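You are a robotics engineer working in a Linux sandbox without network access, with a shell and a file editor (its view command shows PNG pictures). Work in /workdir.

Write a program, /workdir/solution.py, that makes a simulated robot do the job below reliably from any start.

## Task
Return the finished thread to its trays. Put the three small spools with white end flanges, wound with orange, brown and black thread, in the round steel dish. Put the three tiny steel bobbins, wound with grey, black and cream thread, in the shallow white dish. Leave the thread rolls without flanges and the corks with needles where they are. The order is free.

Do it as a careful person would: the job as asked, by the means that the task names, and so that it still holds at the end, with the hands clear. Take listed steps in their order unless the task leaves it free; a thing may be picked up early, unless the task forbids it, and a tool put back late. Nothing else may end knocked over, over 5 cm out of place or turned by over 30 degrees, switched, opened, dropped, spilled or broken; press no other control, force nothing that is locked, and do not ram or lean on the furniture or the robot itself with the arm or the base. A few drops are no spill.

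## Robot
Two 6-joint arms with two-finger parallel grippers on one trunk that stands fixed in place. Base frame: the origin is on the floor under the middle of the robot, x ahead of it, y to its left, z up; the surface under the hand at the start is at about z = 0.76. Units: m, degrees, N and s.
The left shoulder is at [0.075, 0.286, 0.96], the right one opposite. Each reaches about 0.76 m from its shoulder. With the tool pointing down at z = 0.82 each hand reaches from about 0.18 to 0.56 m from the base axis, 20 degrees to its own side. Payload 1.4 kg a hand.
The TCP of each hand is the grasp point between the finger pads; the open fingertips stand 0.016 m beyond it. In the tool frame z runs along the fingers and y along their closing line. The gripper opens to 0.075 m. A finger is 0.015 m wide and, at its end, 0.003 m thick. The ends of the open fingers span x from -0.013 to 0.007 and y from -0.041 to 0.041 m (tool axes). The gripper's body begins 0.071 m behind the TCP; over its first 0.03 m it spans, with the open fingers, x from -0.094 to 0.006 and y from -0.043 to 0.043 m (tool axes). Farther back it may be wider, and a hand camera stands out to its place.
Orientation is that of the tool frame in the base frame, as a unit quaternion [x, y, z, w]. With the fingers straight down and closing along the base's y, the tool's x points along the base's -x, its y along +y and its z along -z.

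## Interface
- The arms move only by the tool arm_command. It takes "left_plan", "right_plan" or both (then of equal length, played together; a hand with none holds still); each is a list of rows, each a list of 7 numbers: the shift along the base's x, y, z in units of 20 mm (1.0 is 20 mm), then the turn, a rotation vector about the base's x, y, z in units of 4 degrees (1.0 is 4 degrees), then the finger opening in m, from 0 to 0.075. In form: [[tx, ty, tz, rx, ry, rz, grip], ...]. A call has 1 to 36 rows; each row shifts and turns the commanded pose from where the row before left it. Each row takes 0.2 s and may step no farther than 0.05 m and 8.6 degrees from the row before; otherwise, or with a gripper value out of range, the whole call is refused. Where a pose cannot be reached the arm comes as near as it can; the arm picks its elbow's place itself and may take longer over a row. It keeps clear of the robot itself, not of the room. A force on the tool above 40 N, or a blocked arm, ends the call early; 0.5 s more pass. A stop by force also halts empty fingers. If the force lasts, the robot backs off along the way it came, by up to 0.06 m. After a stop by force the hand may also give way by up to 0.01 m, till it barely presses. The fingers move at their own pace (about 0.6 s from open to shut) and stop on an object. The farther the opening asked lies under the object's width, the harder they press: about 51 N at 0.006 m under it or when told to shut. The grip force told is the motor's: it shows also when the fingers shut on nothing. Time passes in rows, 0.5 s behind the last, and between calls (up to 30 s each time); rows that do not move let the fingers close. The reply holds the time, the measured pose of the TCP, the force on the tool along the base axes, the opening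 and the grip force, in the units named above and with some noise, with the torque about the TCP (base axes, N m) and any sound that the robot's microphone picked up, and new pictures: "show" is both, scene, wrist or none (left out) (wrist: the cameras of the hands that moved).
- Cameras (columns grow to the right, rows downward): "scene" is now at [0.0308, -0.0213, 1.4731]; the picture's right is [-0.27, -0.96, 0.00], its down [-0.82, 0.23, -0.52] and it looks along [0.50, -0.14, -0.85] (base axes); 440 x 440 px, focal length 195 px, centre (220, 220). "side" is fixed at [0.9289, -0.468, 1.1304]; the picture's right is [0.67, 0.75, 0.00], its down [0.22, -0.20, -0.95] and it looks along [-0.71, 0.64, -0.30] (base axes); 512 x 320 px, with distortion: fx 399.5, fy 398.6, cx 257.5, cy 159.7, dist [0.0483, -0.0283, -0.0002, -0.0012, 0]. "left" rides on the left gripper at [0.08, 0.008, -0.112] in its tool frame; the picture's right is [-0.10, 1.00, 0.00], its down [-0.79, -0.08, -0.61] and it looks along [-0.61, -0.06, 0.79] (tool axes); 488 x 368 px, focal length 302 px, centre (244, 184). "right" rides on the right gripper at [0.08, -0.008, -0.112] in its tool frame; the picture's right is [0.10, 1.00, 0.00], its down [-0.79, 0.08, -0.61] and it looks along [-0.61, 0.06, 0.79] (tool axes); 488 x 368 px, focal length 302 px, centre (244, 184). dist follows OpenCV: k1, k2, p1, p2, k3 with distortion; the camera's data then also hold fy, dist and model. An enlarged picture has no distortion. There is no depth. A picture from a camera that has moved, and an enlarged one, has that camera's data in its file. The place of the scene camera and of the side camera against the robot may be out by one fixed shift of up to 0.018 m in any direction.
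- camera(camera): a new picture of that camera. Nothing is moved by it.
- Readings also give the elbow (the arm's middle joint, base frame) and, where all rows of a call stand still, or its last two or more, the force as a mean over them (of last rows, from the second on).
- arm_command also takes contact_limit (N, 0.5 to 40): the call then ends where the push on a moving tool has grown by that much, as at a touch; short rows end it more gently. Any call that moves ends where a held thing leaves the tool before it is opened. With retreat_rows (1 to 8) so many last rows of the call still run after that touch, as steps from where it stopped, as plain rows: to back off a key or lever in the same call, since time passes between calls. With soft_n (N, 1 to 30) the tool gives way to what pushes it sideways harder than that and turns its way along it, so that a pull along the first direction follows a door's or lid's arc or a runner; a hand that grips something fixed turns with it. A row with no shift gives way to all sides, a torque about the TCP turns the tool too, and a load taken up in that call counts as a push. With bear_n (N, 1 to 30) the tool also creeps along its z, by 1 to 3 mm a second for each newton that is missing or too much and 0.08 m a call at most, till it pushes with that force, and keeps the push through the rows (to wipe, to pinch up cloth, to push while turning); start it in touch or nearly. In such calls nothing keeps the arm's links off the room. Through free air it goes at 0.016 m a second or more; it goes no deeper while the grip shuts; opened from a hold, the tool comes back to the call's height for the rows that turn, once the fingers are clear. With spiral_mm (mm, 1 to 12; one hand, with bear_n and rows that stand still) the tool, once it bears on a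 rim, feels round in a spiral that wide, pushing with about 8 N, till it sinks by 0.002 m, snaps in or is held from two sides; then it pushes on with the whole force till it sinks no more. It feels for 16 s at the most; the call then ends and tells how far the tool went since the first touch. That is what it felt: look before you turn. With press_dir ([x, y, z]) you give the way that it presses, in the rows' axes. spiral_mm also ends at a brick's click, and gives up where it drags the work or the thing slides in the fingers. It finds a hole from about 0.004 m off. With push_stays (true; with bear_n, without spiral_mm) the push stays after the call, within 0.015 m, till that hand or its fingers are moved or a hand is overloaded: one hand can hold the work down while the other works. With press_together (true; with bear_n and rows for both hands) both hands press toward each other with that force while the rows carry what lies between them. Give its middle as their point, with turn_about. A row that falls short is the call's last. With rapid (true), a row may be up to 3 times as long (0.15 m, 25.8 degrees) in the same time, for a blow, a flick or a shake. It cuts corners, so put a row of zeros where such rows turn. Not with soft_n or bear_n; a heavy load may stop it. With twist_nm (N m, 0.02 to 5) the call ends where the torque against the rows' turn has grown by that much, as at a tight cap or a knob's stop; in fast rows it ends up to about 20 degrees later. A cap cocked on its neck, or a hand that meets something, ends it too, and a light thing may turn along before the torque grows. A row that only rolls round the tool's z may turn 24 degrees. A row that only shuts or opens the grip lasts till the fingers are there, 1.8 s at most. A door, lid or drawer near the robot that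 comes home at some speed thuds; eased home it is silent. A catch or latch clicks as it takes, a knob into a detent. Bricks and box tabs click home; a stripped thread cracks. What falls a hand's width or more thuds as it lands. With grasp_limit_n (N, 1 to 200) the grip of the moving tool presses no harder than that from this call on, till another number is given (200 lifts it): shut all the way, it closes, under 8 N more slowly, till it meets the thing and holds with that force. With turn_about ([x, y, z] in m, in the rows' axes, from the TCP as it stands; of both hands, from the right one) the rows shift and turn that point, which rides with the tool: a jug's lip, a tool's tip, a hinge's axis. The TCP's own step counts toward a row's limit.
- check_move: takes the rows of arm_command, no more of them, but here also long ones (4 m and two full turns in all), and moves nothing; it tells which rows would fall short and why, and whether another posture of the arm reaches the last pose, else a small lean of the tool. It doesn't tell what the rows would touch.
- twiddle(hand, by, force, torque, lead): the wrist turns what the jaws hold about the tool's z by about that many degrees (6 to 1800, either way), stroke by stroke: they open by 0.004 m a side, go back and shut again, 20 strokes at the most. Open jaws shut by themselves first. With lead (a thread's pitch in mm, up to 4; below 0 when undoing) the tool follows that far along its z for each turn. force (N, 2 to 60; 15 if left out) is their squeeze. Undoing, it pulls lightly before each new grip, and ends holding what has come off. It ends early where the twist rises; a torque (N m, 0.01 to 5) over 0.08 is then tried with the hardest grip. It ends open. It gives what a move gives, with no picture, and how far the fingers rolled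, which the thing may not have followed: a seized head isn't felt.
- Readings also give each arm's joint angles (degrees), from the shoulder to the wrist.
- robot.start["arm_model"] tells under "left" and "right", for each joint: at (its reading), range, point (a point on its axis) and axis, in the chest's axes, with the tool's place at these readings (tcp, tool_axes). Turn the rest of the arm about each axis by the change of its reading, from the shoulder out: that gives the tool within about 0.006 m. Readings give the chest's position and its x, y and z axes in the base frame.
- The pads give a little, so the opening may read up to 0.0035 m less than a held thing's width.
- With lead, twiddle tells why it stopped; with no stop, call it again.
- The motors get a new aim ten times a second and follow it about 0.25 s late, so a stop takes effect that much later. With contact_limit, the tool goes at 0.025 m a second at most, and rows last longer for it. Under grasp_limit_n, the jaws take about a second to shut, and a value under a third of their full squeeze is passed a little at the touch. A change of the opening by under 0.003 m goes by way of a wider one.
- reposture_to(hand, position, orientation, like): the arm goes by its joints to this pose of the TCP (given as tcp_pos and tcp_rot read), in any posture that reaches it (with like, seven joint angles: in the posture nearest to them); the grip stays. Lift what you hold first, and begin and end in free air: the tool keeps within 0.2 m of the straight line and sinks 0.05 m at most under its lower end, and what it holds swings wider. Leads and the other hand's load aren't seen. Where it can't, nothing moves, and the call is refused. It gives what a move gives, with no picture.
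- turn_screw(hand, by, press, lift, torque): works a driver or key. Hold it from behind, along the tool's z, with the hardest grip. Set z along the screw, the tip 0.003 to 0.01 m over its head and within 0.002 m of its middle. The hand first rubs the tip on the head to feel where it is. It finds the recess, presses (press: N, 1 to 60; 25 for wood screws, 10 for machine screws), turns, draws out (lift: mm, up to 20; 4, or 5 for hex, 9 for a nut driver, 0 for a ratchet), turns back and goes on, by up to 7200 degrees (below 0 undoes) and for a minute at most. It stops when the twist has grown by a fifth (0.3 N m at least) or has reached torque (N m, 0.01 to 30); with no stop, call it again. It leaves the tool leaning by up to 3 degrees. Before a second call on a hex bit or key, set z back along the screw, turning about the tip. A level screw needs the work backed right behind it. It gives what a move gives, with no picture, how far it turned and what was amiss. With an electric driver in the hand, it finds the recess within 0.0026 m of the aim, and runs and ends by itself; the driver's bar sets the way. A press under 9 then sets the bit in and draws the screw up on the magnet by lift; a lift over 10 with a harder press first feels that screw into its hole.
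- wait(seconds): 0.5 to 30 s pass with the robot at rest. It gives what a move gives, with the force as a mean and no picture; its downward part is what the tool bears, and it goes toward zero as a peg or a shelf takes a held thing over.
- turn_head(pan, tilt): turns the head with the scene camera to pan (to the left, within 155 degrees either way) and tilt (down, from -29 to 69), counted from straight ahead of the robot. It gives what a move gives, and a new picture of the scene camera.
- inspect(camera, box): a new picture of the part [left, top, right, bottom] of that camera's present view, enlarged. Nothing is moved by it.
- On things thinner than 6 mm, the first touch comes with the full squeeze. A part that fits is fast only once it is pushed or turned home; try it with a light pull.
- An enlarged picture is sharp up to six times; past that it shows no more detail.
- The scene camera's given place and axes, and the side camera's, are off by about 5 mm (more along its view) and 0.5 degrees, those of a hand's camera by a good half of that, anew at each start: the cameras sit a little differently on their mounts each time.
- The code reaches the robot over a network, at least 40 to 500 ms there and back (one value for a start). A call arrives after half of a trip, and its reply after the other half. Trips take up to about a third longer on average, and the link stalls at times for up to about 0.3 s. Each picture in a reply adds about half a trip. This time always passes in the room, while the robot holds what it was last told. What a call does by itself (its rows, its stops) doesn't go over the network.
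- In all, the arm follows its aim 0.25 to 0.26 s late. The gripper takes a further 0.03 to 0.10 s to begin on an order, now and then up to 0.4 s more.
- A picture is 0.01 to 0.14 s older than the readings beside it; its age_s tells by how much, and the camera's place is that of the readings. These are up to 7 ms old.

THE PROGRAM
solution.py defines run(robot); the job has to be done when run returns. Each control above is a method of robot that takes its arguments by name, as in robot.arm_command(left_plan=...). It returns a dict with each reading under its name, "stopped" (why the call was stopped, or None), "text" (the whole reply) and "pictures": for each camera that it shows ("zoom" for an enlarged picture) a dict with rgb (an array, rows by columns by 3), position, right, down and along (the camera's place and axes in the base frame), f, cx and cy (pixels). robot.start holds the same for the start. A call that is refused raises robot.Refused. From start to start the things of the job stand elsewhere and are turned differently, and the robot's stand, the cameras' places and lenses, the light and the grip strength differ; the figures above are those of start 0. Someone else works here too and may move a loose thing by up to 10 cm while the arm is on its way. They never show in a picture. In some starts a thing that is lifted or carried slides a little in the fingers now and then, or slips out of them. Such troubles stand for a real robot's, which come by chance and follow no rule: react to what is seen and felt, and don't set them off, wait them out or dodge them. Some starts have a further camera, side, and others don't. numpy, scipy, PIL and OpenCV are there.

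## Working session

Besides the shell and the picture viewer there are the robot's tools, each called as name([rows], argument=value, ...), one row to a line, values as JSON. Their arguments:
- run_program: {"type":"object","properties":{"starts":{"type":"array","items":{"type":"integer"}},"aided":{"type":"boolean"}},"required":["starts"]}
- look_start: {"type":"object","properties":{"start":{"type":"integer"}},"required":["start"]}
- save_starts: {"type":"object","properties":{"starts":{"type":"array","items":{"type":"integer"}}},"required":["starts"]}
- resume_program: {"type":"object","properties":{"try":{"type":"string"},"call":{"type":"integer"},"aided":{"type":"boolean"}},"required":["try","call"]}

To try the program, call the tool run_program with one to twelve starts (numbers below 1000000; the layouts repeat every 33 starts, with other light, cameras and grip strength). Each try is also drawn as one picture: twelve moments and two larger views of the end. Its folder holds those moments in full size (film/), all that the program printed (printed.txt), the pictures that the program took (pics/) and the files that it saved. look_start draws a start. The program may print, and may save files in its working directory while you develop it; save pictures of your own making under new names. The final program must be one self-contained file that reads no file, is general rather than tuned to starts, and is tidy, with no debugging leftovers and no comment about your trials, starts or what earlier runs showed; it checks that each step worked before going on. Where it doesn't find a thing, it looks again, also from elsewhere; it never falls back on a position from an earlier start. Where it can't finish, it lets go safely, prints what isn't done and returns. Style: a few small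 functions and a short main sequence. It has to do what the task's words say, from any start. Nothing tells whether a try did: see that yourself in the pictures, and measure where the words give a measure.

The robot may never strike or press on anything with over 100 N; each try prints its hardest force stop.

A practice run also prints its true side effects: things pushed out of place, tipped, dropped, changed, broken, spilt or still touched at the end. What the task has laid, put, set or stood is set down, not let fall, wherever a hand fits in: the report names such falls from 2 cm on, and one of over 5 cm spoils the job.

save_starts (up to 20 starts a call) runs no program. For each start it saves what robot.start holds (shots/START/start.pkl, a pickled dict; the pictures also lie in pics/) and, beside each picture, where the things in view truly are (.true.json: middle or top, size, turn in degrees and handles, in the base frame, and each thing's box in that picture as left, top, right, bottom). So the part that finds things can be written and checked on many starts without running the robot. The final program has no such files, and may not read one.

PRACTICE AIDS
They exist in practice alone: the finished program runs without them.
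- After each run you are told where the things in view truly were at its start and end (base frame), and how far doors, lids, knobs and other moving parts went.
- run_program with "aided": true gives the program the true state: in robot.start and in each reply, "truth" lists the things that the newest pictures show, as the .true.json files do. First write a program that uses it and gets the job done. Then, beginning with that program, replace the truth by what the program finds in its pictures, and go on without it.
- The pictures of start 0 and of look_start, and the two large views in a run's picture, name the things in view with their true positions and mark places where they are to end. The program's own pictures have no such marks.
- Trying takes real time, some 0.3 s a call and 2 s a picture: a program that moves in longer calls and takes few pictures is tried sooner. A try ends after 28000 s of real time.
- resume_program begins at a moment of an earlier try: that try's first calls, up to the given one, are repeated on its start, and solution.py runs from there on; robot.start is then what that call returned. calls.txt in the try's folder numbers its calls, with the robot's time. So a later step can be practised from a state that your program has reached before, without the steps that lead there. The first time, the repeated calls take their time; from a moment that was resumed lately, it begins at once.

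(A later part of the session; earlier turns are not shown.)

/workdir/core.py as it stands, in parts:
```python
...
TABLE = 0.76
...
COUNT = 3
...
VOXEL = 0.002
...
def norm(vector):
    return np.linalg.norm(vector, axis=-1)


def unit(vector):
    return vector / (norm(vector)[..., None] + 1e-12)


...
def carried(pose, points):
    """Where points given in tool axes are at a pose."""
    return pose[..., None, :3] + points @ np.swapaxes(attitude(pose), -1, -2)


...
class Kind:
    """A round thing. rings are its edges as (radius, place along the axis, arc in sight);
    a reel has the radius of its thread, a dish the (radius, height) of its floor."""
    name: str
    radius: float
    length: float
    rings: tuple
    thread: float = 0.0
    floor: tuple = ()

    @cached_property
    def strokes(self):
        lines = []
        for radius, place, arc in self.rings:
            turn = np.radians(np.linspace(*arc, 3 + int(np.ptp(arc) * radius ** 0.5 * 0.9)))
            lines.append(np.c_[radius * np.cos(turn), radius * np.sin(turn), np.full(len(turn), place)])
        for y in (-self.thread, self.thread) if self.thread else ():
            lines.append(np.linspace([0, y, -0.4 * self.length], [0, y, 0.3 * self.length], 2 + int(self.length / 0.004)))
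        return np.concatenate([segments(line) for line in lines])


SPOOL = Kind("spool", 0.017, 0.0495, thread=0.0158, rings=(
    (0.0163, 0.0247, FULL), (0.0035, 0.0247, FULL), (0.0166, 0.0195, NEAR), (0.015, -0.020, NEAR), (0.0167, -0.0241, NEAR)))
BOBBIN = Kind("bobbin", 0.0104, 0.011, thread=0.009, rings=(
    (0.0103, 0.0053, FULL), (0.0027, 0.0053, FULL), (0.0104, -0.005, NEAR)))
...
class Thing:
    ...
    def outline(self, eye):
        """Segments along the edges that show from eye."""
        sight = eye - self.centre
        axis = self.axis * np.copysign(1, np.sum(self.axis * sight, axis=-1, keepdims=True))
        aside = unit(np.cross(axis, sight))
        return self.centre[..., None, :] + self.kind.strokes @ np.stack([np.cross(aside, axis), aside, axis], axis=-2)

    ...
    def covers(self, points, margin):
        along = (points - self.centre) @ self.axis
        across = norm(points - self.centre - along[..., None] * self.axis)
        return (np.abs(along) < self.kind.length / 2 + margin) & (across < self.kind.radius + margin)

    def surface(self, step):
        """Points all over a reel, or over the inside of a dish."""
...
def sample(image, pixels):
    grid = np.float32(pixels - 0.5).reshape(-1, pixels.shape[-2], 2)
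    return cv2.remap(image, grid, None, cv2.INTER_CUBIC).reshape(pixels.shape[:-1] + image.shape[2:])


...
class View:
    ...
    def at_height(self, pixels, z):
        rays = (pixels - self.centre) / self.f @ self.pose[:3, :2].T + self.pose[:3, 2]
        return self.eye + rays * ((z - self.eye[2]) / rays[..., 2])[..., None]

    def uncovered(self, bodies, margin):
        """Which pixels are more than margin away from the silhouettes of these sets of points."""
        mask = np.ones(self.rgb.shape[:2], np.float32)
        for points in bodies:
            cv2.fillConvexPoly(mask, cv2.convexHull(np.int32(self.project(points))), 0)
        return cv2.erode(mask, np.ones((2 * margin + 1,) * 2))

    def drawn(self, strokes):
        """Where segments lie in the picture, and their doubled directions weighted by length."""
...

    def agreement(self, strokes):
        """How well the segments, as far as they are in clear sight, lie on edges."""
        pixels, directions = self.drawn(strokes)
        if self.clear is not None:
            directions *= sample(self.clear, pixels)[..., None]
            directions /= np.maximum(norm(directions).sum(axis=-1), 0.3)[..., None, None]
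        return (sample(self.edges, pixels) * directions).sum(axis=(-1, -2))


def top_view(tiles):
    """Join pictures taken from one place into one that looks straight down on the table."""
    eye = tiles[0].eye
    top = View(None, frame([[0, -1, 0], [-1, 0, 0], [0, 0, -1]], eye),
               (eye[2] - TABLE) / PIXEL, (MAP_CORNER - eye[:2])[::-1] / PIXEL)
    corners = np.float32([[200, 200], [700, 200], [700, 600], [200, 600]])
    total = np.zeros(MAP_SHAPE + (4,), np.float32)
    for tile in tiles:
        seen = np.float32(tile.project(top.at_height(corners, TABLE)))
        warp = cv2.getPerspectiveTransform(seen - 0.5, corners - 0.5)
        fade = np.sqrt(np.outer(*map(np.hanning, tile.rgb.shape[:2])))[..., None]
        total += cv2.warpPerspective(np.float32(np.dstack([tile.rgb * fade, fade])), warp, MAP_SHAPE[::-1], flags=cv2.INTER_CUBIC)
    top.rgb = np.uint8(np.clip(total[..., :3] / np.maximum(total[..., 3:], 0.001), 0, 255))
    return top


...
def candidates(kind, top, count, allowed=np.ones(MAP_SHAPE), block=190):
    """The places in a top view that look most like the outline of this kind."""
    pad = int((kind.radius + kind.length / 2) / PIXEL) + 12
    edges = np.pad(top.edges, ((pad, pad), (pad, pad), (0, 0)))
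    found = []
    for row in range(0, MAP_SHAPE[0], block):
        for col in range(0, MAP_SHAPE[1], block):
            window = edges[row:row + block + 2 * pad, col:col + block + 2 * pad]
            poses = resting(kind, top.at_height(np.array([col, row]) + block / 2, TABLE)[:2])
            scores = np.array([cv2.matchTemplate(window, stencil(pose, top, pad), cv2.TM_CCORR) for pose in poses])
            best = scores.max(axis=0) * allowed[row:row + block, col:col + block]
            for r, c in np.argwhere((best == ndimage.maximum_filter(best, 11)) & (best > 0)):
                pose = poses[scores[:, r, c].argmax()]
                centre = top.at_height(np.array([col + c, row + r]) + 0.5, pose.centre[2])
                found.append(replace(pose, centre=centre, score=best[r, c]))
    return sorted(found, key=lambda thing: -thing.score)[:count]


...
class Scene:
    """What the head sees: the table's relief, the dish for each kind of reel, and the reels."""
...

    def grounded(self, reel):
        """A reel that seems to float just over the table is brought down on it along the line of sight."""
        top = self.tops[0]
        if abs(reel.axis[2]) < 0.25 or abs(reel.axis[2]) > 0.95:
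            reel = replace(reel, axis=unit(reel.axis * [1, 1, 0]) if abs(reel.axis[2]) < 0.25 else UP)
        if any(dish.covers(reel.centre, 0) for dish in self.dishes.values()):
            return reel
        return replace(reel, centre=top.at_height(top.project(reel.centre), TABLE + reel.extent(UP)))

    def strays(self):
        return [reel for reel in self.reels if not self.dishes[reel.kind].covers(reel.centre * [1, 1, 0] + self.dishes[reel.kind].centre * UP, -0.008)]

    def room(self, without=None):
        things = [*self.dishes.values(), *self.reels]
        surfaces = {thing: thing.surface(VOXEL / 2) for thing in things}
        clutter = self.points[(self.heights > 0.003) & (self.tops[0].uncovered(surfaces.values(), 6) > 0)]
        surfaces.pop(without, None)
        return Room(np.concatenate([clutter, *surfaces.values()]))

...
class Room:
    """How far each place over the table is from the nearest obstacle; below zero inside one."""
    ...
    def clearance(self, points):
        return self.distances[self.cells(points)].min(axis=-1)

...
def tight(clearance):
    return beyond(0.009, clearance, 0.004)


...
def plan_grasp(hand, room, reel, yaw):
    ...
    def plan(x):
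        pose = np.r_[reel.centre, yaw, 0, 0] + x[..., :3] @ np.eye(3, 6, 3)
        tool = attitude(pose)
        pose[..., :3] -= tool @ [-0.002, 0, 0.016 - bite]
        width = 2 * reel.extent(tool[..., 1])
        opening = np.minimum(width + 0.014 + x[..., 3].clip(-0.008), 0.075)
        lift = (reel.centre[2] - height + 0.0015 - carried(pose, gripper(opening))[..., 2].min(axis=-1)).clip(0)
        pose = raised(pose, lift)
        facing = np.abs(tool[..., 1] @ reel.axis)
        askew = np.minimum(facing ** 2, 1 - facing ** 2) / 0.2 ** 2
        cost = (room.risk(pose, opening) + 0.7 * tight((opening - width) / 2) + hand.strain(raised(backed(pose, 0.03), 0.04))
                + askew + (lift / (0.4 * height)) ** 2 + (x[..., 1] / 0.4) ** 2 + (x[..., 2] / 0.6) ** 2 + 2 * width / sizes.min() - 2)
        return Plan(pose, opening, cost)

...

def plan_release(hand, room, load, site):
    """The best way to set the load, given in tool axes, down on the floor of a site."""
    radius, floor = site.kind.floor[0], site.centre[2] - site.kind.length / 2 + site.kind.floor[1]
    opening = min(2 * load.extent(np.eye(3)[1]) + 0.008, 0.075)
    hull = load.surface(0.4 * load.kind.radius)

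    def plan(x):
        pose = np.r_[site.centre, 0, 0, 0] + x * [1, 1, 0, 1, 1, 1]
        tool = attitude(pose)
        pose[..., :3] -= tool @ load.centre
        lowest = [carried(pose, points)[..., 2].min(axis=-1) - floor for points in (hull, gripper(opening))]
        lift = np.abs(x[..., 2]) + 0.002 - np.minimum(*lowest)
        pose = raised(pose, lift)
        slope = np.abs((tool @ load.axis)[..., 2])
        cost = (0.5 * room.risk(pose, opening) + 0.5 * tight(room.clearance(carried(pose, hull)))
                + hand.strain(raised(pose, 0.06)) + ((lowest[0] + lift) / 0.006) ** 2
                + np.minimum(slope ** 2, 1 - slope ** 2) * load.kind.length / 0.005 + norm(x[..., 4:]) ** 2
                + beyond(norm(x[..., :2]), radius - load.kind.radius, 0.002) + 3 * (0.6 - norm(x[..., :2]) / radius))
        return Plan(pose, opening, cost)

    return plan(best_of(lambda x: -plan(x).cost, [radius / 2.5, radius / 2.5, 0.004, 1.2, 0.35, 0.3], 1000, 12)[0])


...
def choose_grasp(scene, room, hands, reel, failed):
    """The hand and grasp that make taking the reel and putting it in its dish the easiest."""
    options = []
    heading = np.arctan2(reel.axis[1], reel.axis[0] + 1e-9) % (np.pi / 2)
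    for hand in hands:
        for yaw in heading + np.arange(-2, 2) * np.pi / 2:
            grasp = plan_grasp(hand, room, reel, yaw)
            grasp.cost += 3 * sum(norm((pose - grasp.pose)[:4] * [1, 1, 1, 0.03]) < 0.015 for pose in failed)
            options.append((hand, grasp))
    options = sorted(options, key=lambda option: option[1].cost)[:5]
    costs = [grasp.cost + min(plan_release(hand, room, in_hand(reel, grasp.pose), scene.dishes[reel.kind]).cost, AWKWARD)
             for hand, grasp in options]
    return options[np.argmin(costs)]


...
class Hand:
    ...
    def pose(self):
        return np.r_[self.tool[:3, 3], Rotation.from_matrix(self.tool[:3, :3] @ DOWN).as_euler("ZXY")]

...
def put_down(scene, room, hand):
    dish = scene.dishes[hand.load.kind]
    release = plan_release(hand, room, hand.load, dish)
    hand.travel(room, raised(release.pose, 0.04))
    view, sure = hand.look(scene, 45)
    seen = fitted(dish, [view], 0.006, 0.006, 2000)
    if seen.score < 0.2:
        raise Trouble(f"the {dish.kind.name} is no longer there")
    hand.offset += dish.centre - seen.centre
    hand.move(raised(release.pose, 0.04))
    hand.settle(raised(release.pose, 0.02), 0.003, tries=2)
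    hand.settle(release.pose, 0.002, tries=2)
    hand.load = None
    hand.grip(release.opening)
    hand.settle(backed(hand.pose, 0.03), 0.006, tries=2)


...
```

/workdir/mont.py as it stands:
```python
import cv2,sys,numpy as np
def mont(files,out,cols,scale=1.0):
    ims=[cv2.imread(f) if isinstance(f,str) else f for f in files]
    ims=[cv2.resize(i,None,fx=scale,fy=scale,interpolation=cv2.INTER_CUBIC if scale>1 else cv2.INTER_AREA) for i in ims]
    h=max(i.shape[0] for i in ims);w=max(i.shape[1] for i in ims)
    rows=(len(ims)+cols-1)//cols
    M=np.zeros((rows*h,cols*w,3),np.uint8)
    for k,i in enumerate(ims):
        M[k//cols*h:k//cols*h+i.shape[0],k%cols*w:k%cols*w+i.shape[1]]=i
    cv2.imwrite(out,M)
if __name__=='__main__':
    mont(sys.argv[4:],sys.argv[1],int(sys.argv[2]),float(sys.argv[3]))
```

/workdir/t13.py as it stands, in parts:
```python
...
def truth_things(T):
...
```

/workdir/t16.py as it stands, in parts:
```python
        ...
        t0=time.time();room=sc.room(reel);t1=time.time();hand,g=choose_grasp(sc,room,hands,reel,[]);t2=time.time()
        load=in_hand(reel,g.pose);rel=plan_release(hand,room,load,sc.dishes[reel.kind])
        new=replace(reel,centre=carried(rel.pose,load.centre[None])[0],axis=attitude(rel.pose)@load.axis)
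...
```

View /workdir/v/a.png

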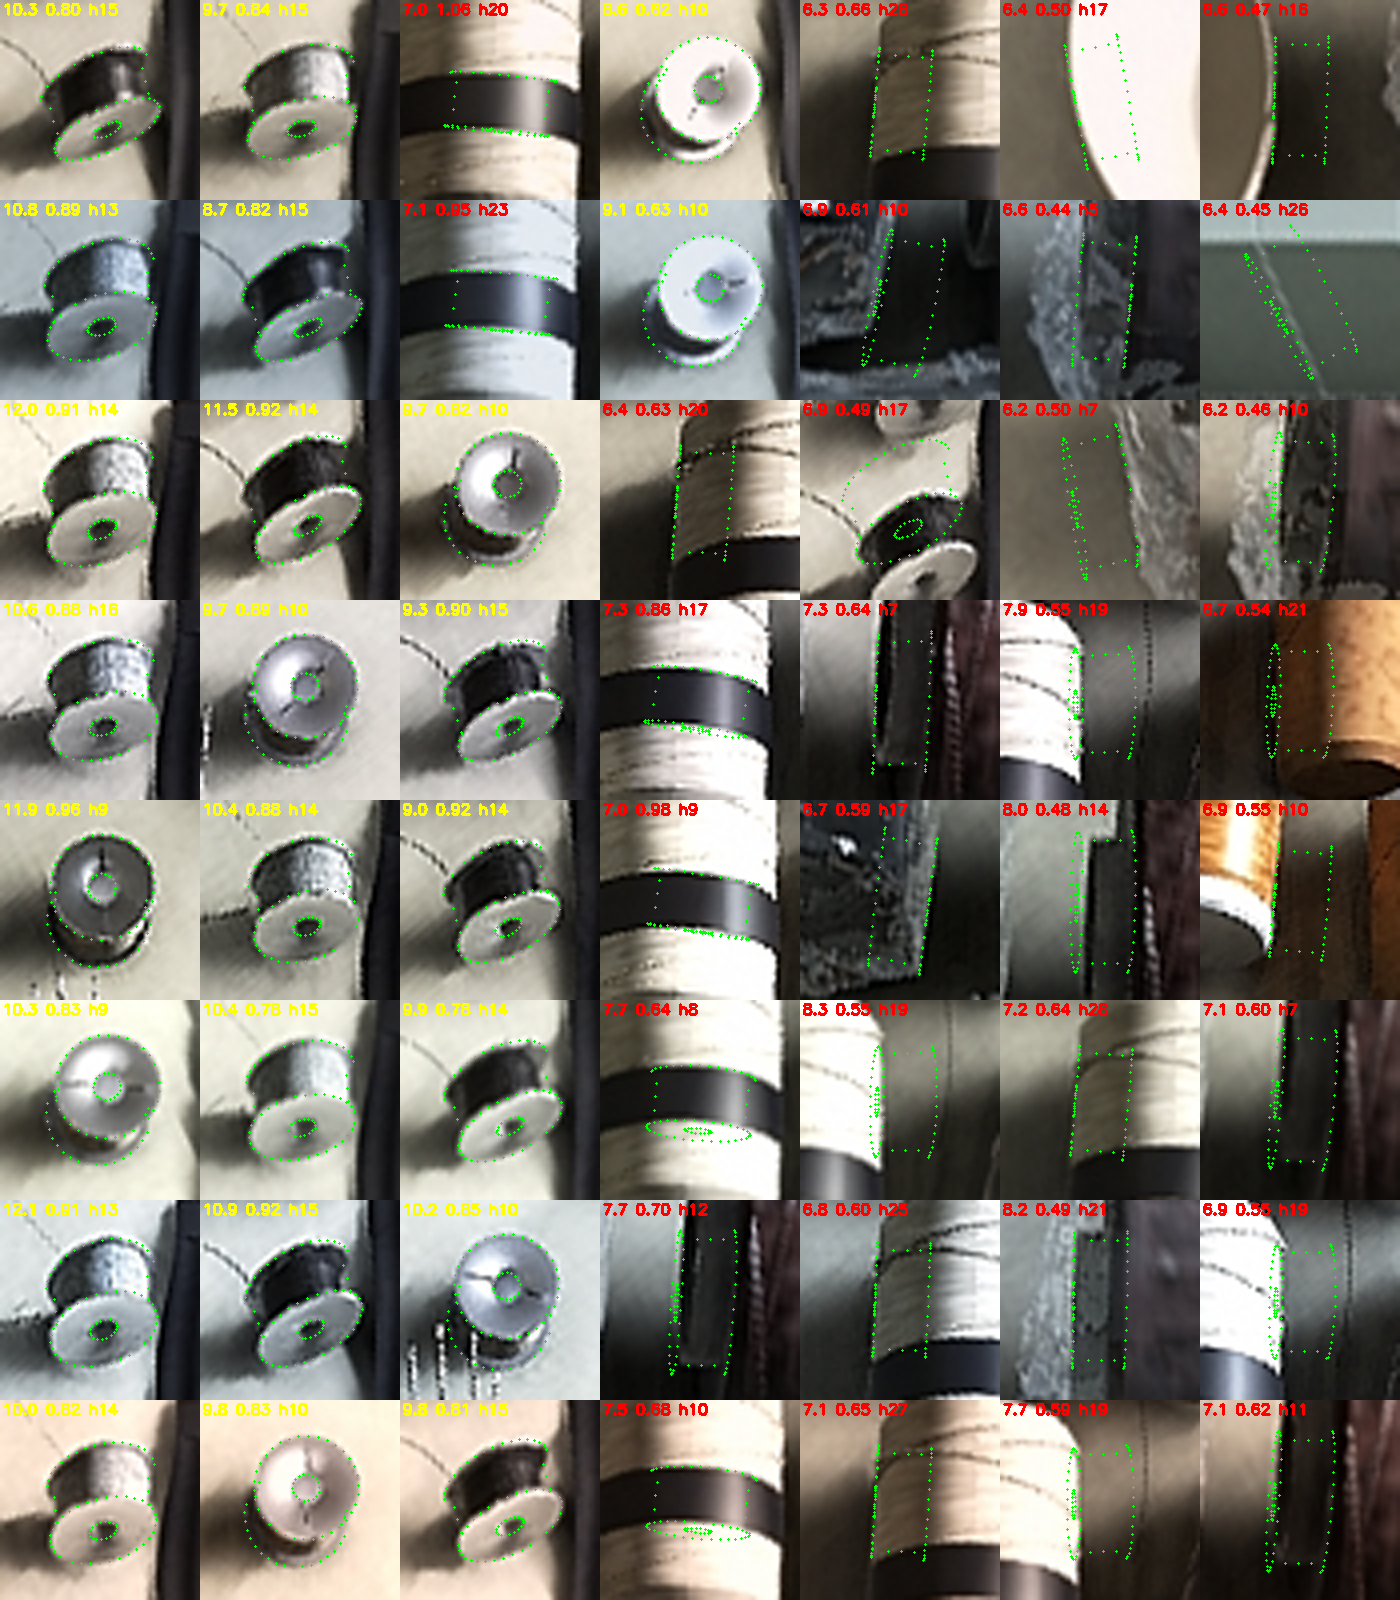

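```bash
cd /workdir && cat > t18.py <<'E'
from t13 import *
def weakest(f,views):
    o=[]
    for v in views:
        px,d=v.drawn(f.outline(v.eye));fit=(sample(v.edges,px)*unit(d)).sum(-1)
        w=np.c_[d,-d].clip(0);o.append(fit@w/w.sum(0))
    return np.min(o,axis=1).mean()
for s in (8,14,15,19,20,23,27,30):
    tops,T=pickle.load(open(f'v/gt{s}.pkl','rb'));sc=Scene([View(*t) for t in tops]);TH=truth_things(T)
    for kind in (SPOOL,BOBBIN):
        L=sorted([(weakest(f,sc.tops),g.score,f) for g,f in sc.debug if f.kind==kind and not(kind==BOBBIN and any(t.covers(f.centre,.003) for t in TH if t.kind==SPOOL))],key=lambda p:-p[0])
        K=[]
        for w,g,f in L:
            if not any(o.covers(f.centre,.003) for *_,o in K):K.append((w,g,f))
        print(s,kind.name,' '.join('%s%.2f/%.1f/%.2f'%('*' if any(t.covers(f.centre,.003) for t in TH if t.kind==kind) else '',w,g,f.score) for w,g,f in K[:6]))
    print('   dishes',[round(weakest(d,sc.tops),2) for d in sc.dishes.values()])
    if s in(8,27):
        r=sc.room();h=cv2.applyColorMap(np.uint8(np.clip(r.relief/.05*255,0,255)),cv2.COLORMAP_TURBO)
        cv2.imwrite(f'v/r{s}.png',cv2.resize(h[60:260,110:310],None,fx=4,fy=4,interpolation=cv2.INTER_NEAREST))
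mont(['v/r8.png','v/r27.png'],'v/a.png',2)
E
python t18.py
```

```text
8 spool *0.76/15.9/0.80 *0.63/6.8/0.71 *0.57/12.3/0.61 0.29/7.2/0.35 0.28/7.3/0.43 0.20/7.2/0.29
8 bobbin *0.54/9.7/0.84 *0.51/8.6/0.62 0.49/6.3/0.66 *0.44/10.3/0.80 0.38/7.0/1.06 0.18/6.2/0.45
   dishes [np.float64(0.36), np.float64(0.76)]
14 spool *0.83/15.9/0.85 *0.65/11.8/0.72 *0.58/13.2/0.64 0.23/7.5/0.34 0.19/6.8/0.28 0.17/6.3/0.25
14 bobbin *0.57/8.7/0.82 *0.57/10.8/0.89 *0.55/9.1/0.63 0.47/6.9/0.61 0.30/6.9/0.71 0.21/6.4/0.45
   dishes [np.float64(0.41), np.float64(0.71)]
15 spool *0.74/12.6/0.79 *0.55/13.8/0.63 *0.52/12.8/0.68 0.23/7.4/0.43 0.15/6.6/0.27 0.12/6.7/0.27
15 bobbin *0.77/9.7/0.82 *0.75/12.0/0.91 *0.57/11.5/0.92 0.37/6.4/0.63 0.34/6.9/0.49 0.17/6.7/0.41
   dishes [np.float64(0.45), np.float64(0.62)]
19 spool *0.79/16.0/0.83 *0.63/11.0/0.71 *0.58/13.8/0.67 0.23/6.5/0.29 0.18/7.2/0.30 0.05/6.9/0.30
19 bobbin *0.84/9.7/0.89 *0.70/10.6/0.88 *0.58/9.3/0.90 0.30/7.9/0.55 0.29/7.3/0.64 0.20/6.5/0.47
   dishes [np.float64(0.29), np.float64(0.69)]
20 spool *0.77/16.4/0.84 *0.60/13.1/0.65 *0.54/10.3/0.66 0.34/6.5/0.48 0.19/6.4/0.28 0.18/6.6/0.37
20 bobbin *0.87/11.9/0.96 *0.68/9.0/0.92 *0.60/10.4/0.88 0.23/7.0/0.98 0.19/6.9/0.55 0.12/6.7/0.46
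   dishes [np.float64(0.24), np.float64(0.71)]
23 spool *0.71/16.0/0.76 *0.53/13.8/0.61 *0.49/12.4/0.64 0.22/6.8/0.27 0.19/7.4/0.28 0.15/7.2/0.30
23 bobbin *0.80/10.3/0.83 *0.61/9.9/0.78 *0.56/10.4/0.78 0.46/7.2/0.64 0.37/7.1/0.60 0.34/7.7/0.64
   dishes [np.float64(0.32), np.float64(0.68)]
27 spool *0.78/13.5/0.83 *0.58/13.5/0.67 *0.57/12.1/0.70 0.30/7.1/0.46 0.24/6.4/0.30 0.20/6.4/0.26
27 bobbin *0.79/10.2/0.85 *0.72/12.1/0.91 *0.69/10.9/0.92 0.48/7.7/0.70 0.39/6.8/0.52 0.36/6.8/0.60
   dishes [np.float64(0.34), np.float64(0.65)]
30 spool *0.70/15.4/0.80 *0.59/14.3/0.66 *0.57/11.8/0.65 0.31/6.6/0.32 0.29/7.0/0.45 0.23/6.6/0.25
30 bobbin *0.78/9.8/0.83 *0.67/10.0/0.82 *0.66/9.8/0.81 0.37/7.1/0.65 0.36/7.5/0.68 0.36/7.7/0.59
   dishes [np.float64(0.41), np.float64(0.7)]
```

View /workdir/v/a.png

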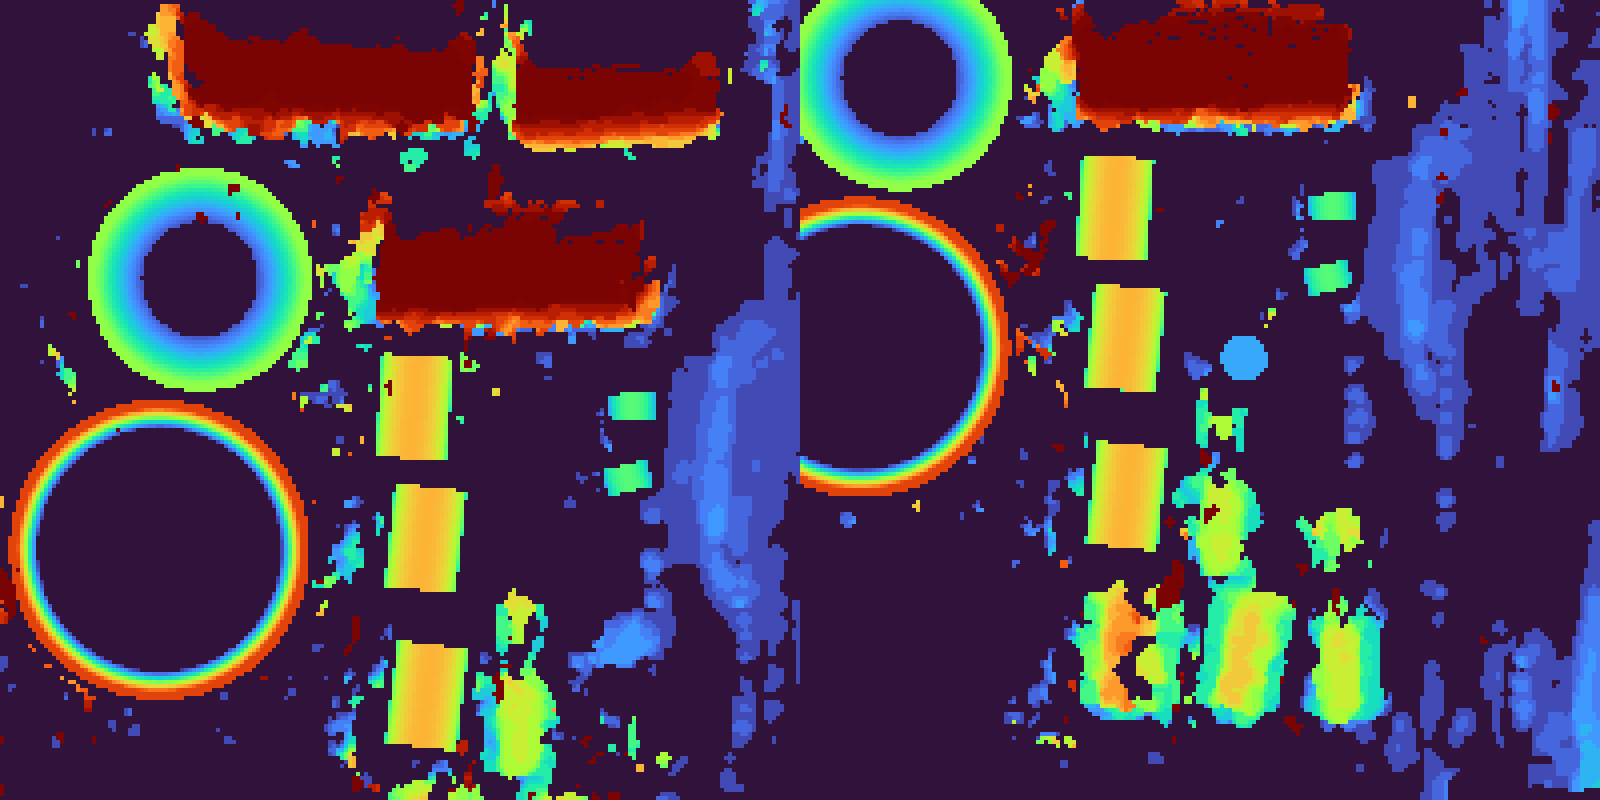

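```bash
cd /workdir && cat > ed.py <<'E'
def edit(*pairs,f='core.py'):
    s=open(f).read()
    for a,b in zip(pairs[::2],pairs[1::2]):
        assert s.count(a)==1,(s.count(a),a)
        s=s.replace(a,b)
    open(f,'w').write(s)
def between(a,b,new,f='core.py'):
    s=open(f).read();assert s.count(a)==1,(s.count(a),a);i=s.index(a);j=s.index(b,i+1) if b else len(s)
    open(f,'w').write(s[:i]+new+s[j:])
E
python - <<'E'
from ed import *
between('    def agreement(self','\n\ndef top_view','''    def evidence(self, strokes):
        """The edges under the segments, and the segments' directions weighted by how much of them is in clear sight."""
        pixels, directions = self.drawn(strokes)
        if self.clear is not None:
            directions *= sample(self.clear, pixels)[..., None]
            directions /= np.maximum(norm(directions).sum(axis=-1), 0.3)[..., None, None]
        return sample(self.edges, pixels), directions

    def agreement(self, strokes):
        return np.multiply(*self.evidence(strokes)).sum(axis=(-1, -2))

    def support(self, thing):
        """How well a thing's outline agrees in the direction where it agrees least."""
        edges, directions = self.evidence(thing.outline(self.eye))
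        weights = np.c_[directions, -directions].clip(0)
        return np.min(np.sum(edges * unit(directions), axis=1) @ weights / (weights.sum(axis=0) + 0.001))
''')
between('        found = []\n        for guess, reel','    def grounded','''        for guess, reel in zip(guesses, fits):
            reel.score = guess.score * np.mean([top.support(reel) for top in self.tops])
        found = []
        for reel in sorted(fits, key=lambda reel: -reel.score):
            if reel.score > (2.5 if self.at_home(reel) else 3.9) and not any(other.covers(reel.centre, 0.003) for other in self.reels + found):
                found.append(self.grounded(reel))
        self.reels += found[:COUNT]

''')
between('    def strays(self)','    @cached_property\n    def landmarks','''    def at_home(self, reel):
        dish = self.dishes[reel.kind]
        return norm((reel.centre - dish.centre)[:2]) < dish.kind.radius - 0.01

    def strays(self):
        return [reel for reel in self.reels if not self.at_home(reel)]

    def room(self, without=None):
        """The free room between the known things and the rest of the relief, rid of its specks."""
        surfaces = {thing: thing.surface(VOXEL / 2) for thing in (*self.dishes.values(), *self.reels)}
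        heights = ndimage.percentile_filter((self.heights * self.tops[0].uncovered(surfaces.values(), 4))[::2, ::2], 33, 7)
        solid = heights > 0.003
        clutter = self.tops[0].at_height(2 * np.argwhere(solid)[:, ::-1], TABLE + heights[solid])
        surfaces.pop(without, None)
        return Room(np.concatenate([clutter, *surfaces.values()]))

''')
edit("0.7 * tight((opening - width) / 2)","tight((opening - width) / 2) + (opening - width) / 0.04",
"2 * width / sizes.min() - 2","3 * width / sizes.min() - 3")
E
cat > harness.py <<'E'


# ================================================================ DEV HARNESS
import pickle as _pk, time as _time, traceback as _tb
np.set_printoptions(precision=1, suppress=True, linewidth=200)
_run = run
_STATE = dict(n=0, t=0, out=None)
def _say(*a):
    print('[%d %.0fs]' % (_STATE['n'], _STATE['t']), *a, file=_STATE['out'], flush=True)
def _p(pose): return np.r_[pose[:2] * 1e3, (pose[2] - TABLE) * 1e3, np.degrees(pose[3:])]
class _Rec:
    def __init__(s, robot):
        s.r, s.start, s.Refused, s.f = robot, robot.start, robot.Refused, open('log.pkl', 'wb')
        s.dump('start', {}, robot.start)
    def dump(s, name, kw, r):
        if isinstance(r, dict):
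            r = dict(r); r['pictures'] = {k: {a: b for a, b in v.items() if a != 'rgb'} for k, v in r.get('pictures', {}).items()}
            _STATE['t'] = r.get('time_s', _STATE['t'])
        _pk.dump((name, kw, r), s.f); s.f.flush()
    def __getattr__(s, name):
        def call(**kw):
            _STATE['n'] += 1
            try: r = getattr(s.r, name)(**kw)
            except s.r.Refused as e:
                s.dump(name, kw, str(e)); _say('REFUSED', e); raise
            s.dump(name, kw, r)
            if r.get('stopped') or 'sound' in r['text'] or 'short' in r['text']: _say('NOTE', r.get('stopped'), [l for l in r['text'].split('\n') if 'sound' in l or 'short' in l])
            return r
        return call
def _wrap(owner, name, after):
    f = owner[name] if isinstance(owner, dict) else getattr(owner, name)
    def g(*a, **k):
        r = f(*a, **k); after(r, *a, **k); return r
    owner.__setitem__(name, g) if isinstance(owner, dict) else setattr(owner, name, g)
def _th(t): return '%s%s%s %.2f' % (t.kind.name[:2], _p(np.r_[t.centre]), 'U' if abs(t.axis[2]) > .9 else '%d/%d' % (np.degrees(np.arctan2(t.axis[1], t.axis[0])) % 180, np.degrees(np.arcsin(t.axis[2]))), t.score)
_wrap(Head, 'survey', lambda r, *a: _say('SCENE', a[1:], ' | '.join(_th(t) for t in [*r.dishes.values(), *r.reels])))
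_wrap(globals(), 'choose_grasp', lambda r, *a: _say('GRASP', r[0].side, _p(r[1].pose), 'open %.0f cost %.1f' % (r[1].opening * 1e3, r[1].cost)))
_wrap(globals(), 'plan_release', lambda r, h, *a: h.load and _say('RELEASE', _p(r.pose), 'cost %.1f' % r.cost))
_wrap(Hand, 'look', lambda r, h, *a: _say('  look', h.count, 'off', h.offset * 1e3, 'skew', Rotation.from_matrix(h.skew).as_rotvec(degrees=True), 'at', _p(h.pose)))
_wrap(Hand, 'settle', lambda r, h, g, *a, **k: _say('  settle z%.0f' % ((g[2] - TABLE) * 1e3), _p(h.pose) - _p(g), 'F', h.reading[h.side + '_force']))
_wrap(Hand, 'grip', lambda r, h, o: _say('  grip %.1f -> %.1f' % (o * 1e3, h.width * 1e3), _p(h.pose)))
_wrap(globals(), 'fitted', lambda r, t, v, *a, **k: v[0].clear is not None and _say('  fit', t.kind.name, (r.centre - t.centre) * 1e3, '%.2f %.2f' % (r.score, v[0].support(r))))
_wrap(Trouble, '__init__', lambda r, s, *a: _say('TROUBLE', *a))
def run(robot):
    _STATE['out'] = open('dev.txt', 'w')
    try: _run(_Rec(robot))
    except Exception: print(_tb.format_exc())
E
cat core.py harness.py > solution.py; python t16.py 8 15 27 20 | grep -v false
```

```text
start 8 8.1
  s [ 0.  -0.4  0. ] r [ -7. -17.  -4.] op 50 cost 1.6 cl 7.0 | [  2. -31.   1.] [12. -1. -3.] cost 0.4 cl 9.0 7.8 str 0.0 t 0.2 4.3
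  s [-0.3  0.3  0. ] r [-6. 11.  2.] op 51 cost 0.7 cl 8.4 | [ 1. 31.  2.] [-1. 17. -0.] cost 0.5 cl 9.0 9.8 str 0.0 t 0.2 4.3
  s [0.3 0.8 0. ] l [ -4.  -3. -12.] op 51 cost 0.6 cl 12.2 | [-41.  -3.  11.] [ -0. -10. -29.] cost 4.6 cl 4.6 -5.8 str 0.0 t 0.2 4.0
  b [-0.2 -0.3  0. ] r [-55.   0.   0.] op 38 cost 3.1 cl 13.4 | [-4. 19.  4.] [140. -18.  -4.] cost 0.4 cl 9.0 7.0 str 0.0 t 0.2 3.9
  b [-0.1  0.2  0. ] l [-76.  -1. -28.] op 34 cost 1.9 cl 7.0 | [ -6. -18.   6.] [66. -4. -2.] cost 0.0 cl 9.0 7.4 str 0.0 t 0.1 4.2
  b [-0.3 -0.2  0. ] r [93. -0.  5.] op 24 cost 1.7 cl 5.4 | [20. -2.  9.] [  1.  14. -24.] cost 1.0 cl 7.0 7.4 str 0.0 t 0.1 4.2
start 15 7.3
  s [ 0.1 -0.5  0. ] l [ -7. -18.   1.] op 50 cost 1.5 cl 7.4 | [-31.  -2.   1.] [-76.  -2.   1.] cost 0.4 cl 9.0 7.8 str 0.0 t 0.1 4.5
  s [-0.2  0.5  0. ] r [-6.  3. -4.] op 51 cost 0.5 cl 14.4 | [29.  9.  2.] [-63.  19.  -1.] cost 0.6 cl 9.0 9.0 str 0.0 t 0.1 4.0
  s [-0.1  0.5  0. ] l [ -5.  -7. -30.] op 51 cost 1.3 cl 19.2 | [ 13. -37.  10.] [-78.  12. -13.] cost 3.6 cl 6.2 -1.2 str 0.0 t 0.1 4.1
  b [-0.1 -0.5  0. ] r [-73.  -0.   0.] op 38 cost 3.1 cl 13.4 | [-18.  -7.   6.] [ 26.   6. -39.] cost 1.5 cl 7.4 7.0 str 0.0 t 0.1 3.6
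  b [-0.1  0.1  0. ] r [-77.  -3. -22.] op 29 cost 1.9 cl 7.0 | [ 15. -12.   9.] [ -2.  24. -38.] cost 1.4 cl 7.4 9.4 str 0.0 t 0.1 3.7
  b [-0.2 -0.1  0. ] r [-86.  -1.   8.] op 22 cost 1.4 cl 7.4 | [ 3. 19.  9.] [ 52. -15. -45.] cost 1.5 cl 7.0 9.8 str 0.1 t 0.1 3.7
start 27 6.6
  s [-0.  -0.4  0. ] l [ -6. -19.   4.] op 50 cost 1.7 cl 7.4 | [-21.  23.   2.] [41.  6.  2.] cost 0.4 cl 9.0 9.8 str 0.0 t 0.1 4.0
  s [-0.2  0.3  0. ] l [ -6.   2. -16.] op 51 cost 0.7 cl 9.8 | [  3. -30.   2.] [  7.  -1. -14.] cost 0.5 cl 9.0 10.6 str 0.0 t 0.1 4.1
  s [-0.1  0.6  0. ] l [ -4.  -4. -24.] op 51 cost 1.0 cl 21.0 | [34. 14.  9.] [22. -2. -6.] cost 2.5 cl 7.4 1.8 str 0.0 t 0.2 4.2
  b [-0.1 -0.2  0. ] l [-49.  -0. -20.] op 38 cost 4.3 cl 9.8 | [18.  7.  4.] [-118.   20.   -8.] cost 0.4 cl 9.0 9.0 str 0.0 t 0.1 3.9
  b [ 0.2 -0.1  0. ] l [-75.   1. -36.] op 24 cost 3.7 cl 4.8 | [-17.  10.   6.] [-29.   5. -22.] cost 0.2 cl 9.0 7.0 str 0.0 t 0.1 4.0
  b [-0.3 -0.1  0. ] r [-86.   0.   8.] op 22 cost 1.3 cl 7.0 | [  2. -20.   8.] [ 60.  -9. -49.] cost 1.3 cl 7.4 7.8 str 0.1 t 0.1 4.1
start 20 7.4
  s [ 0.  -0.6  0. ] l [ -7. -17.   2.] op 51 cost 1.5 cl 7.0 | [29. 13.  1.] [-62.   8.   2.] cost 0.4 cl 9.0 9.0 str 0.0 t 0.1 4.2
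  s [-0.3  0.2  0. ] l [-6. -0. -0.] op 51 cost 0.4 cl 13.0 | [-30.   2.   2.] [-73.  -5.   2.] cost 0.5 cl 9.0 7.4 str 0.0 t 0.1 4.1
  s [-0.3  0.5  0. ] l [-4. -2. -8.] op 51 cost 0.5 cl 22.2 | [  9. -35.  13.] [-86.   4.  12.] cost 4.1 cl 4.6 1.0 str 0.0 t 0.1 4.0
  b [-0.1 -0.1  0. ] l [13.  0. -1.] op 38 cost 3.1 cl 9.0 | [18.  8.  3.] [ 44. -10. -13.] cost 0.3 cl 9.0 6.2 str 0.0 t 0.1 3.8
  b [-0.1  0.1  0. ] l [-74.   0. -18.] op 28 cost 0.9 cl 9.0 | [ -7. -18.   6.] [-120.    6.   -0.] cost 0.0 cl 9.0 7.4 str 0.0 t 0.1 3.8
  b [-0.3 -0.   0. ] l [-85.   0. -29.] op 23 cost 3.3 cl 4.6 | [-15.  12.   6.] [-46.  -8. -18.] cost 0.2 cl 7.4 6.2 str 0.0 t 0.1 3.5
```

```bash
cd /workdir && python - <<'E'
from ed import *
edit("def plan_release(hand, room, load, site):","def plan_release(hand, scene, room, load, site):",
"    hull = load.surface(0.4 * load.kind.radius)\n","""    hull = load.surface(0.4 * load.kind.radius)
    others = [(reel.centre - site.centre)[:2] for reel in scene.reels if site.covers(reel.centre, 0)]
""",
"0.5 * tight(room.clearance(carried(pose, hull)))","tight(room.clearance(carried(pose, hull)) + 0.003)",
"3 * (0.6 - norm(x[..., :2]) / radius))\n","""6 * (0.6 - norm(x[..., :2]) / radius).clip(0))
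        if len(others) == 1:
            cost += norm(x[..., :2] - others[0]) / 0.01 - 2.5 * load.kind.radius / 0.01
""",
"min(plan_release(hand, room,","min(plan_release(hand, scene, room,",
"release = plan_release(hand, room,","release = plan_release(hand, scene, room,")
edit("plan_release(hand,room","plan_release(hand,sc,room",f='t16.py')
E
cat core.py harness.py > solution.py; python t16.py 8 15 27 20 | grep '^  s'
```

```text
  s [ 0.  -0.4  0. ] r [ -7. -17.  -4.] op 50 cost 1.6 cl 7.0 | [ 2. 35.  2.] [ 1. 17. -3.] cost 0.6 cl 7.0 6.2 str 0.0 t 0.2 4.6
  s [-0.3  0.3  0. ] l [-6. -6. -2.] op 50 cost 0.8 cl 7.0 | [ 28. -12.   1.] [-82.  15.  -3.] cost 2.0 cl 9.0 4.6 str 0.0 t 0.2 4.6
  s [0.3 0.8 0. ] r [-4. -0. -1.] op 51 cost 0.4 cl 10.0 | [-27. -19.   3.] [30.  7. -5.] cost 0.7 cl 9.0 3.0 str 0.0 t 0.2 4.5
  s [ 0.1 -0.5  0. ] l [ -7. -18.   1.] op 50 cost 1.5 cl 7.4 | [ 29. -17.   1.] [-117.   18.    2.] cost 0.6 cl 7.4 7.4 str 0.0 t 0.1 3.9
  s [-0.2  0.5  0. ] r [-6.  3. -4.] op 51 cost 0.5 cl 14.4 | [-23. -11.   1.] [-25.  13.  -2.] cost 2.3 cl 9.0 5.4 str 0.0 t 0.1 4.1
  s [-0.1  0.5  0. ] r [ -5.   5. -18.] op 51 cost 0.8 cl 27.4 | [-0. 35.  5.] [ 16.   8. -28.] cost 1.5 cl 4.6 5.4 str 0.0 t 0.1 3.9
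  s [-0.  -0.4  0. ] l [ -6. -19.   4.] op 50 cost 1.7 cl 7.4 | [-30.  18.   2.] [63. 21.  2.] cost 0.6 cl 7.4 6.2 str 0.0 t 0.1 4.2
  s [-0.2  0.3  0. ] l [ -6.   2. -16.] op 51 cost 0.7 cl 9.8 | [25. 17.  2.] [-25.   6. -18.] cost 2.2 cl 9.0 5.4 str 0.0 t 0.1 4.4
  s [-0.1  0.6  0. ] l [ -4.  -4. -24.] op 51 cost 1.0 cl 21.0 | [  4. -33.   3.] [-84.  -4. -20.] cost 0.8 cl 11.8 4.6 str 0.0 t 0.1 4.3
  s [ 0.  -0.6  0. ] l [ -7. -17.   2.] op 51 cost 1.5 cl 7.0 | [ 2. 35.  2.] [ 1. 19. -1.] cost 0.6 cl 7.0 7.4 str 0.0 t 0.1 4.3
  s [-0.3  0.2  0. ] l [-6.  0.  0.] op 51 cost 0.4 cl 13.0 | [ 27. -13.   2.] [-88.  11.  -2.] cost 2.0 cl 9.0 5.0 str 0.0 t 0.1 4.4
  s [-0.3  0.5  0. ] l [-4. -3. -8.] op 51 cost 0.5 cl 21.0 | [-27. -18.   2.] [ 37.  -0. -10.] cost 0.7 cl 9.0 3.4 str 0.0 t 0.1 4.5
```

run_program(starts=[0], aided=true)

```text
start 0: the program ran to its end; ended at 300 s after 263 calls; force stops 2, the hardest at 46 N; side effects: pressing board is still touched; thread spool was let fall 4 cm into its place; picture: runs/006_start0/film.png
truly, at the start (base frame, m): thread spool middle [0.382, -0.053, 0.777], turned -96.0 degrees; bobbin dish middle [0.455, 0.08, 0.781], turned -90.0 degrees; thread spool middle [0.526, -0.048, 0.777], turned -94.0 degrees; thread spool middle [0.461, -0.053, 0.777], turned -96.0 degrees; bobbin middle [0.527, -0.156, 0.77], turned -86.0 degrees; button dish middle [0.59, 0.06, 0.772], turned -90.0 degrees; bobbin middle [0.491, -0.154, 0.77], turned -75.0 degrees; bobbin middle [0.419, -0.139, 0.766], turned 147.0 degrees; sewing needle middle [0.346, -0.161, 0.787], turned 56.0 degrees; sewing needle middle [0.341, -0.152, 0.785], turned 57.0 degrees; sewing needle middle [0.344, -0.166, 0.781], turned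 56.0 degrees; printed needle cork middle [0.295, -0.161, 0.775], turned 64.0 degrees; sewing needle middle [0.339, -0.171, 0.779], turned 57.0 degrees; sewing needle middle [0.345, -0.158, 0.78], turned 56.0 degrees; linen thread roll middle [0.302, -0.112, 0.777], turned -102.0 degrees; sewing needle middle [0.344, -0.148, 0.777], turned 57.0 degrees
truly, at the end (base frame, m): thread spool middle [0.414, 0.077, 0.791], turned -172.0 degrees; bobbin dish middle [0.455, 0.08, 0.781], turned -89.0 degrees; thread spool middle [0.526, -0.048, 0.777], turned -94.0 degrees; thread spool middle [0.415, -0.043, 0.777], turned 113.0 degrees; bobbin middle [0.527, -0.156, 0.77], turned -86.0 degrees; button dish middle [0.59, 0.06, 0.772], turned -90.0 degrees; bobbin middle [0.491, -0.154, 0.77], turned -75.0 degrees; bobbin middle [0.419, -0.139, 0.766], turned 147.0 degrees; sewing needle middle [0.408, -0.098, 0.785], turned 43.0 degrees; sewing needle middle [0.409, -0.094, 0.777], turned 43.0 degrees; thread end middle [0.421, -0.08, 0.76]; sewing needle middle [0.403, -0.1, 0.779], turned 46.0 degrees; sewing needle middle [0.407, -0.104, 0.785], turned 43.0 degrees; sewing needle middle [0.404, -0.097, 0.771], turned 45.0 degrees; sewing needle middle [0.407, -0.106, 0.775], turned 42.0 degrees; thread end middle [0.364, -0.093, 0.771]
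truly, parts that move: zip pull turns from 0 (shut) to 165 (open) degrees: -0 at the start, -0 to -0 on the way, -0 at the end; zip tape turns from 0 (shut) to 100 (open) degrees: -0 at the start, -0 to -0 on the way, -0 at the end; zip slider slides from 0 (shut) to 312 (open) mm: -0 at the start, -0 to -0 on the way, -0 at the end; zip tape turns from 0 (shut) to 100 (open) degrees: 0 at the start, 0 to 0 on the way, 0 at the end; zip tape turns from 0 (shut) to 100 (open) degrees: 0 at the start, 0 to 0 on the way, 0 at the end; zip tape turns from 0 (shut) to 100 (open) degrees: 0 at the start, 0 to 0 on the way, 0 at the end; zip tape turns from 0 (shut) to 100 (open) degrees: -0 at the start, -0 to 0.8 on the way, 0.8 at the end; zip tape turns from 0 (shut) to 100 (open) degrees: 0 at the start, 0 to 0 on the way, 0 at the end
the fingers are empty
the white dish is not in sight
the white dish is not in sight
the fingers are empty
the hand's camera does not know this place
the hand's camera does not know this place
the left arm was stopped: stopped in row 13 (left hand): the force on the tool passed its limit at 45 N (the readings are from after the stop); the commanded pose is now the measured one
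the left arm was stopped: stopped in row 7 (left hand): the force on the tool passed its limit at 46 N (the readings are from after the stop); the commanded pose is now the measured one
```

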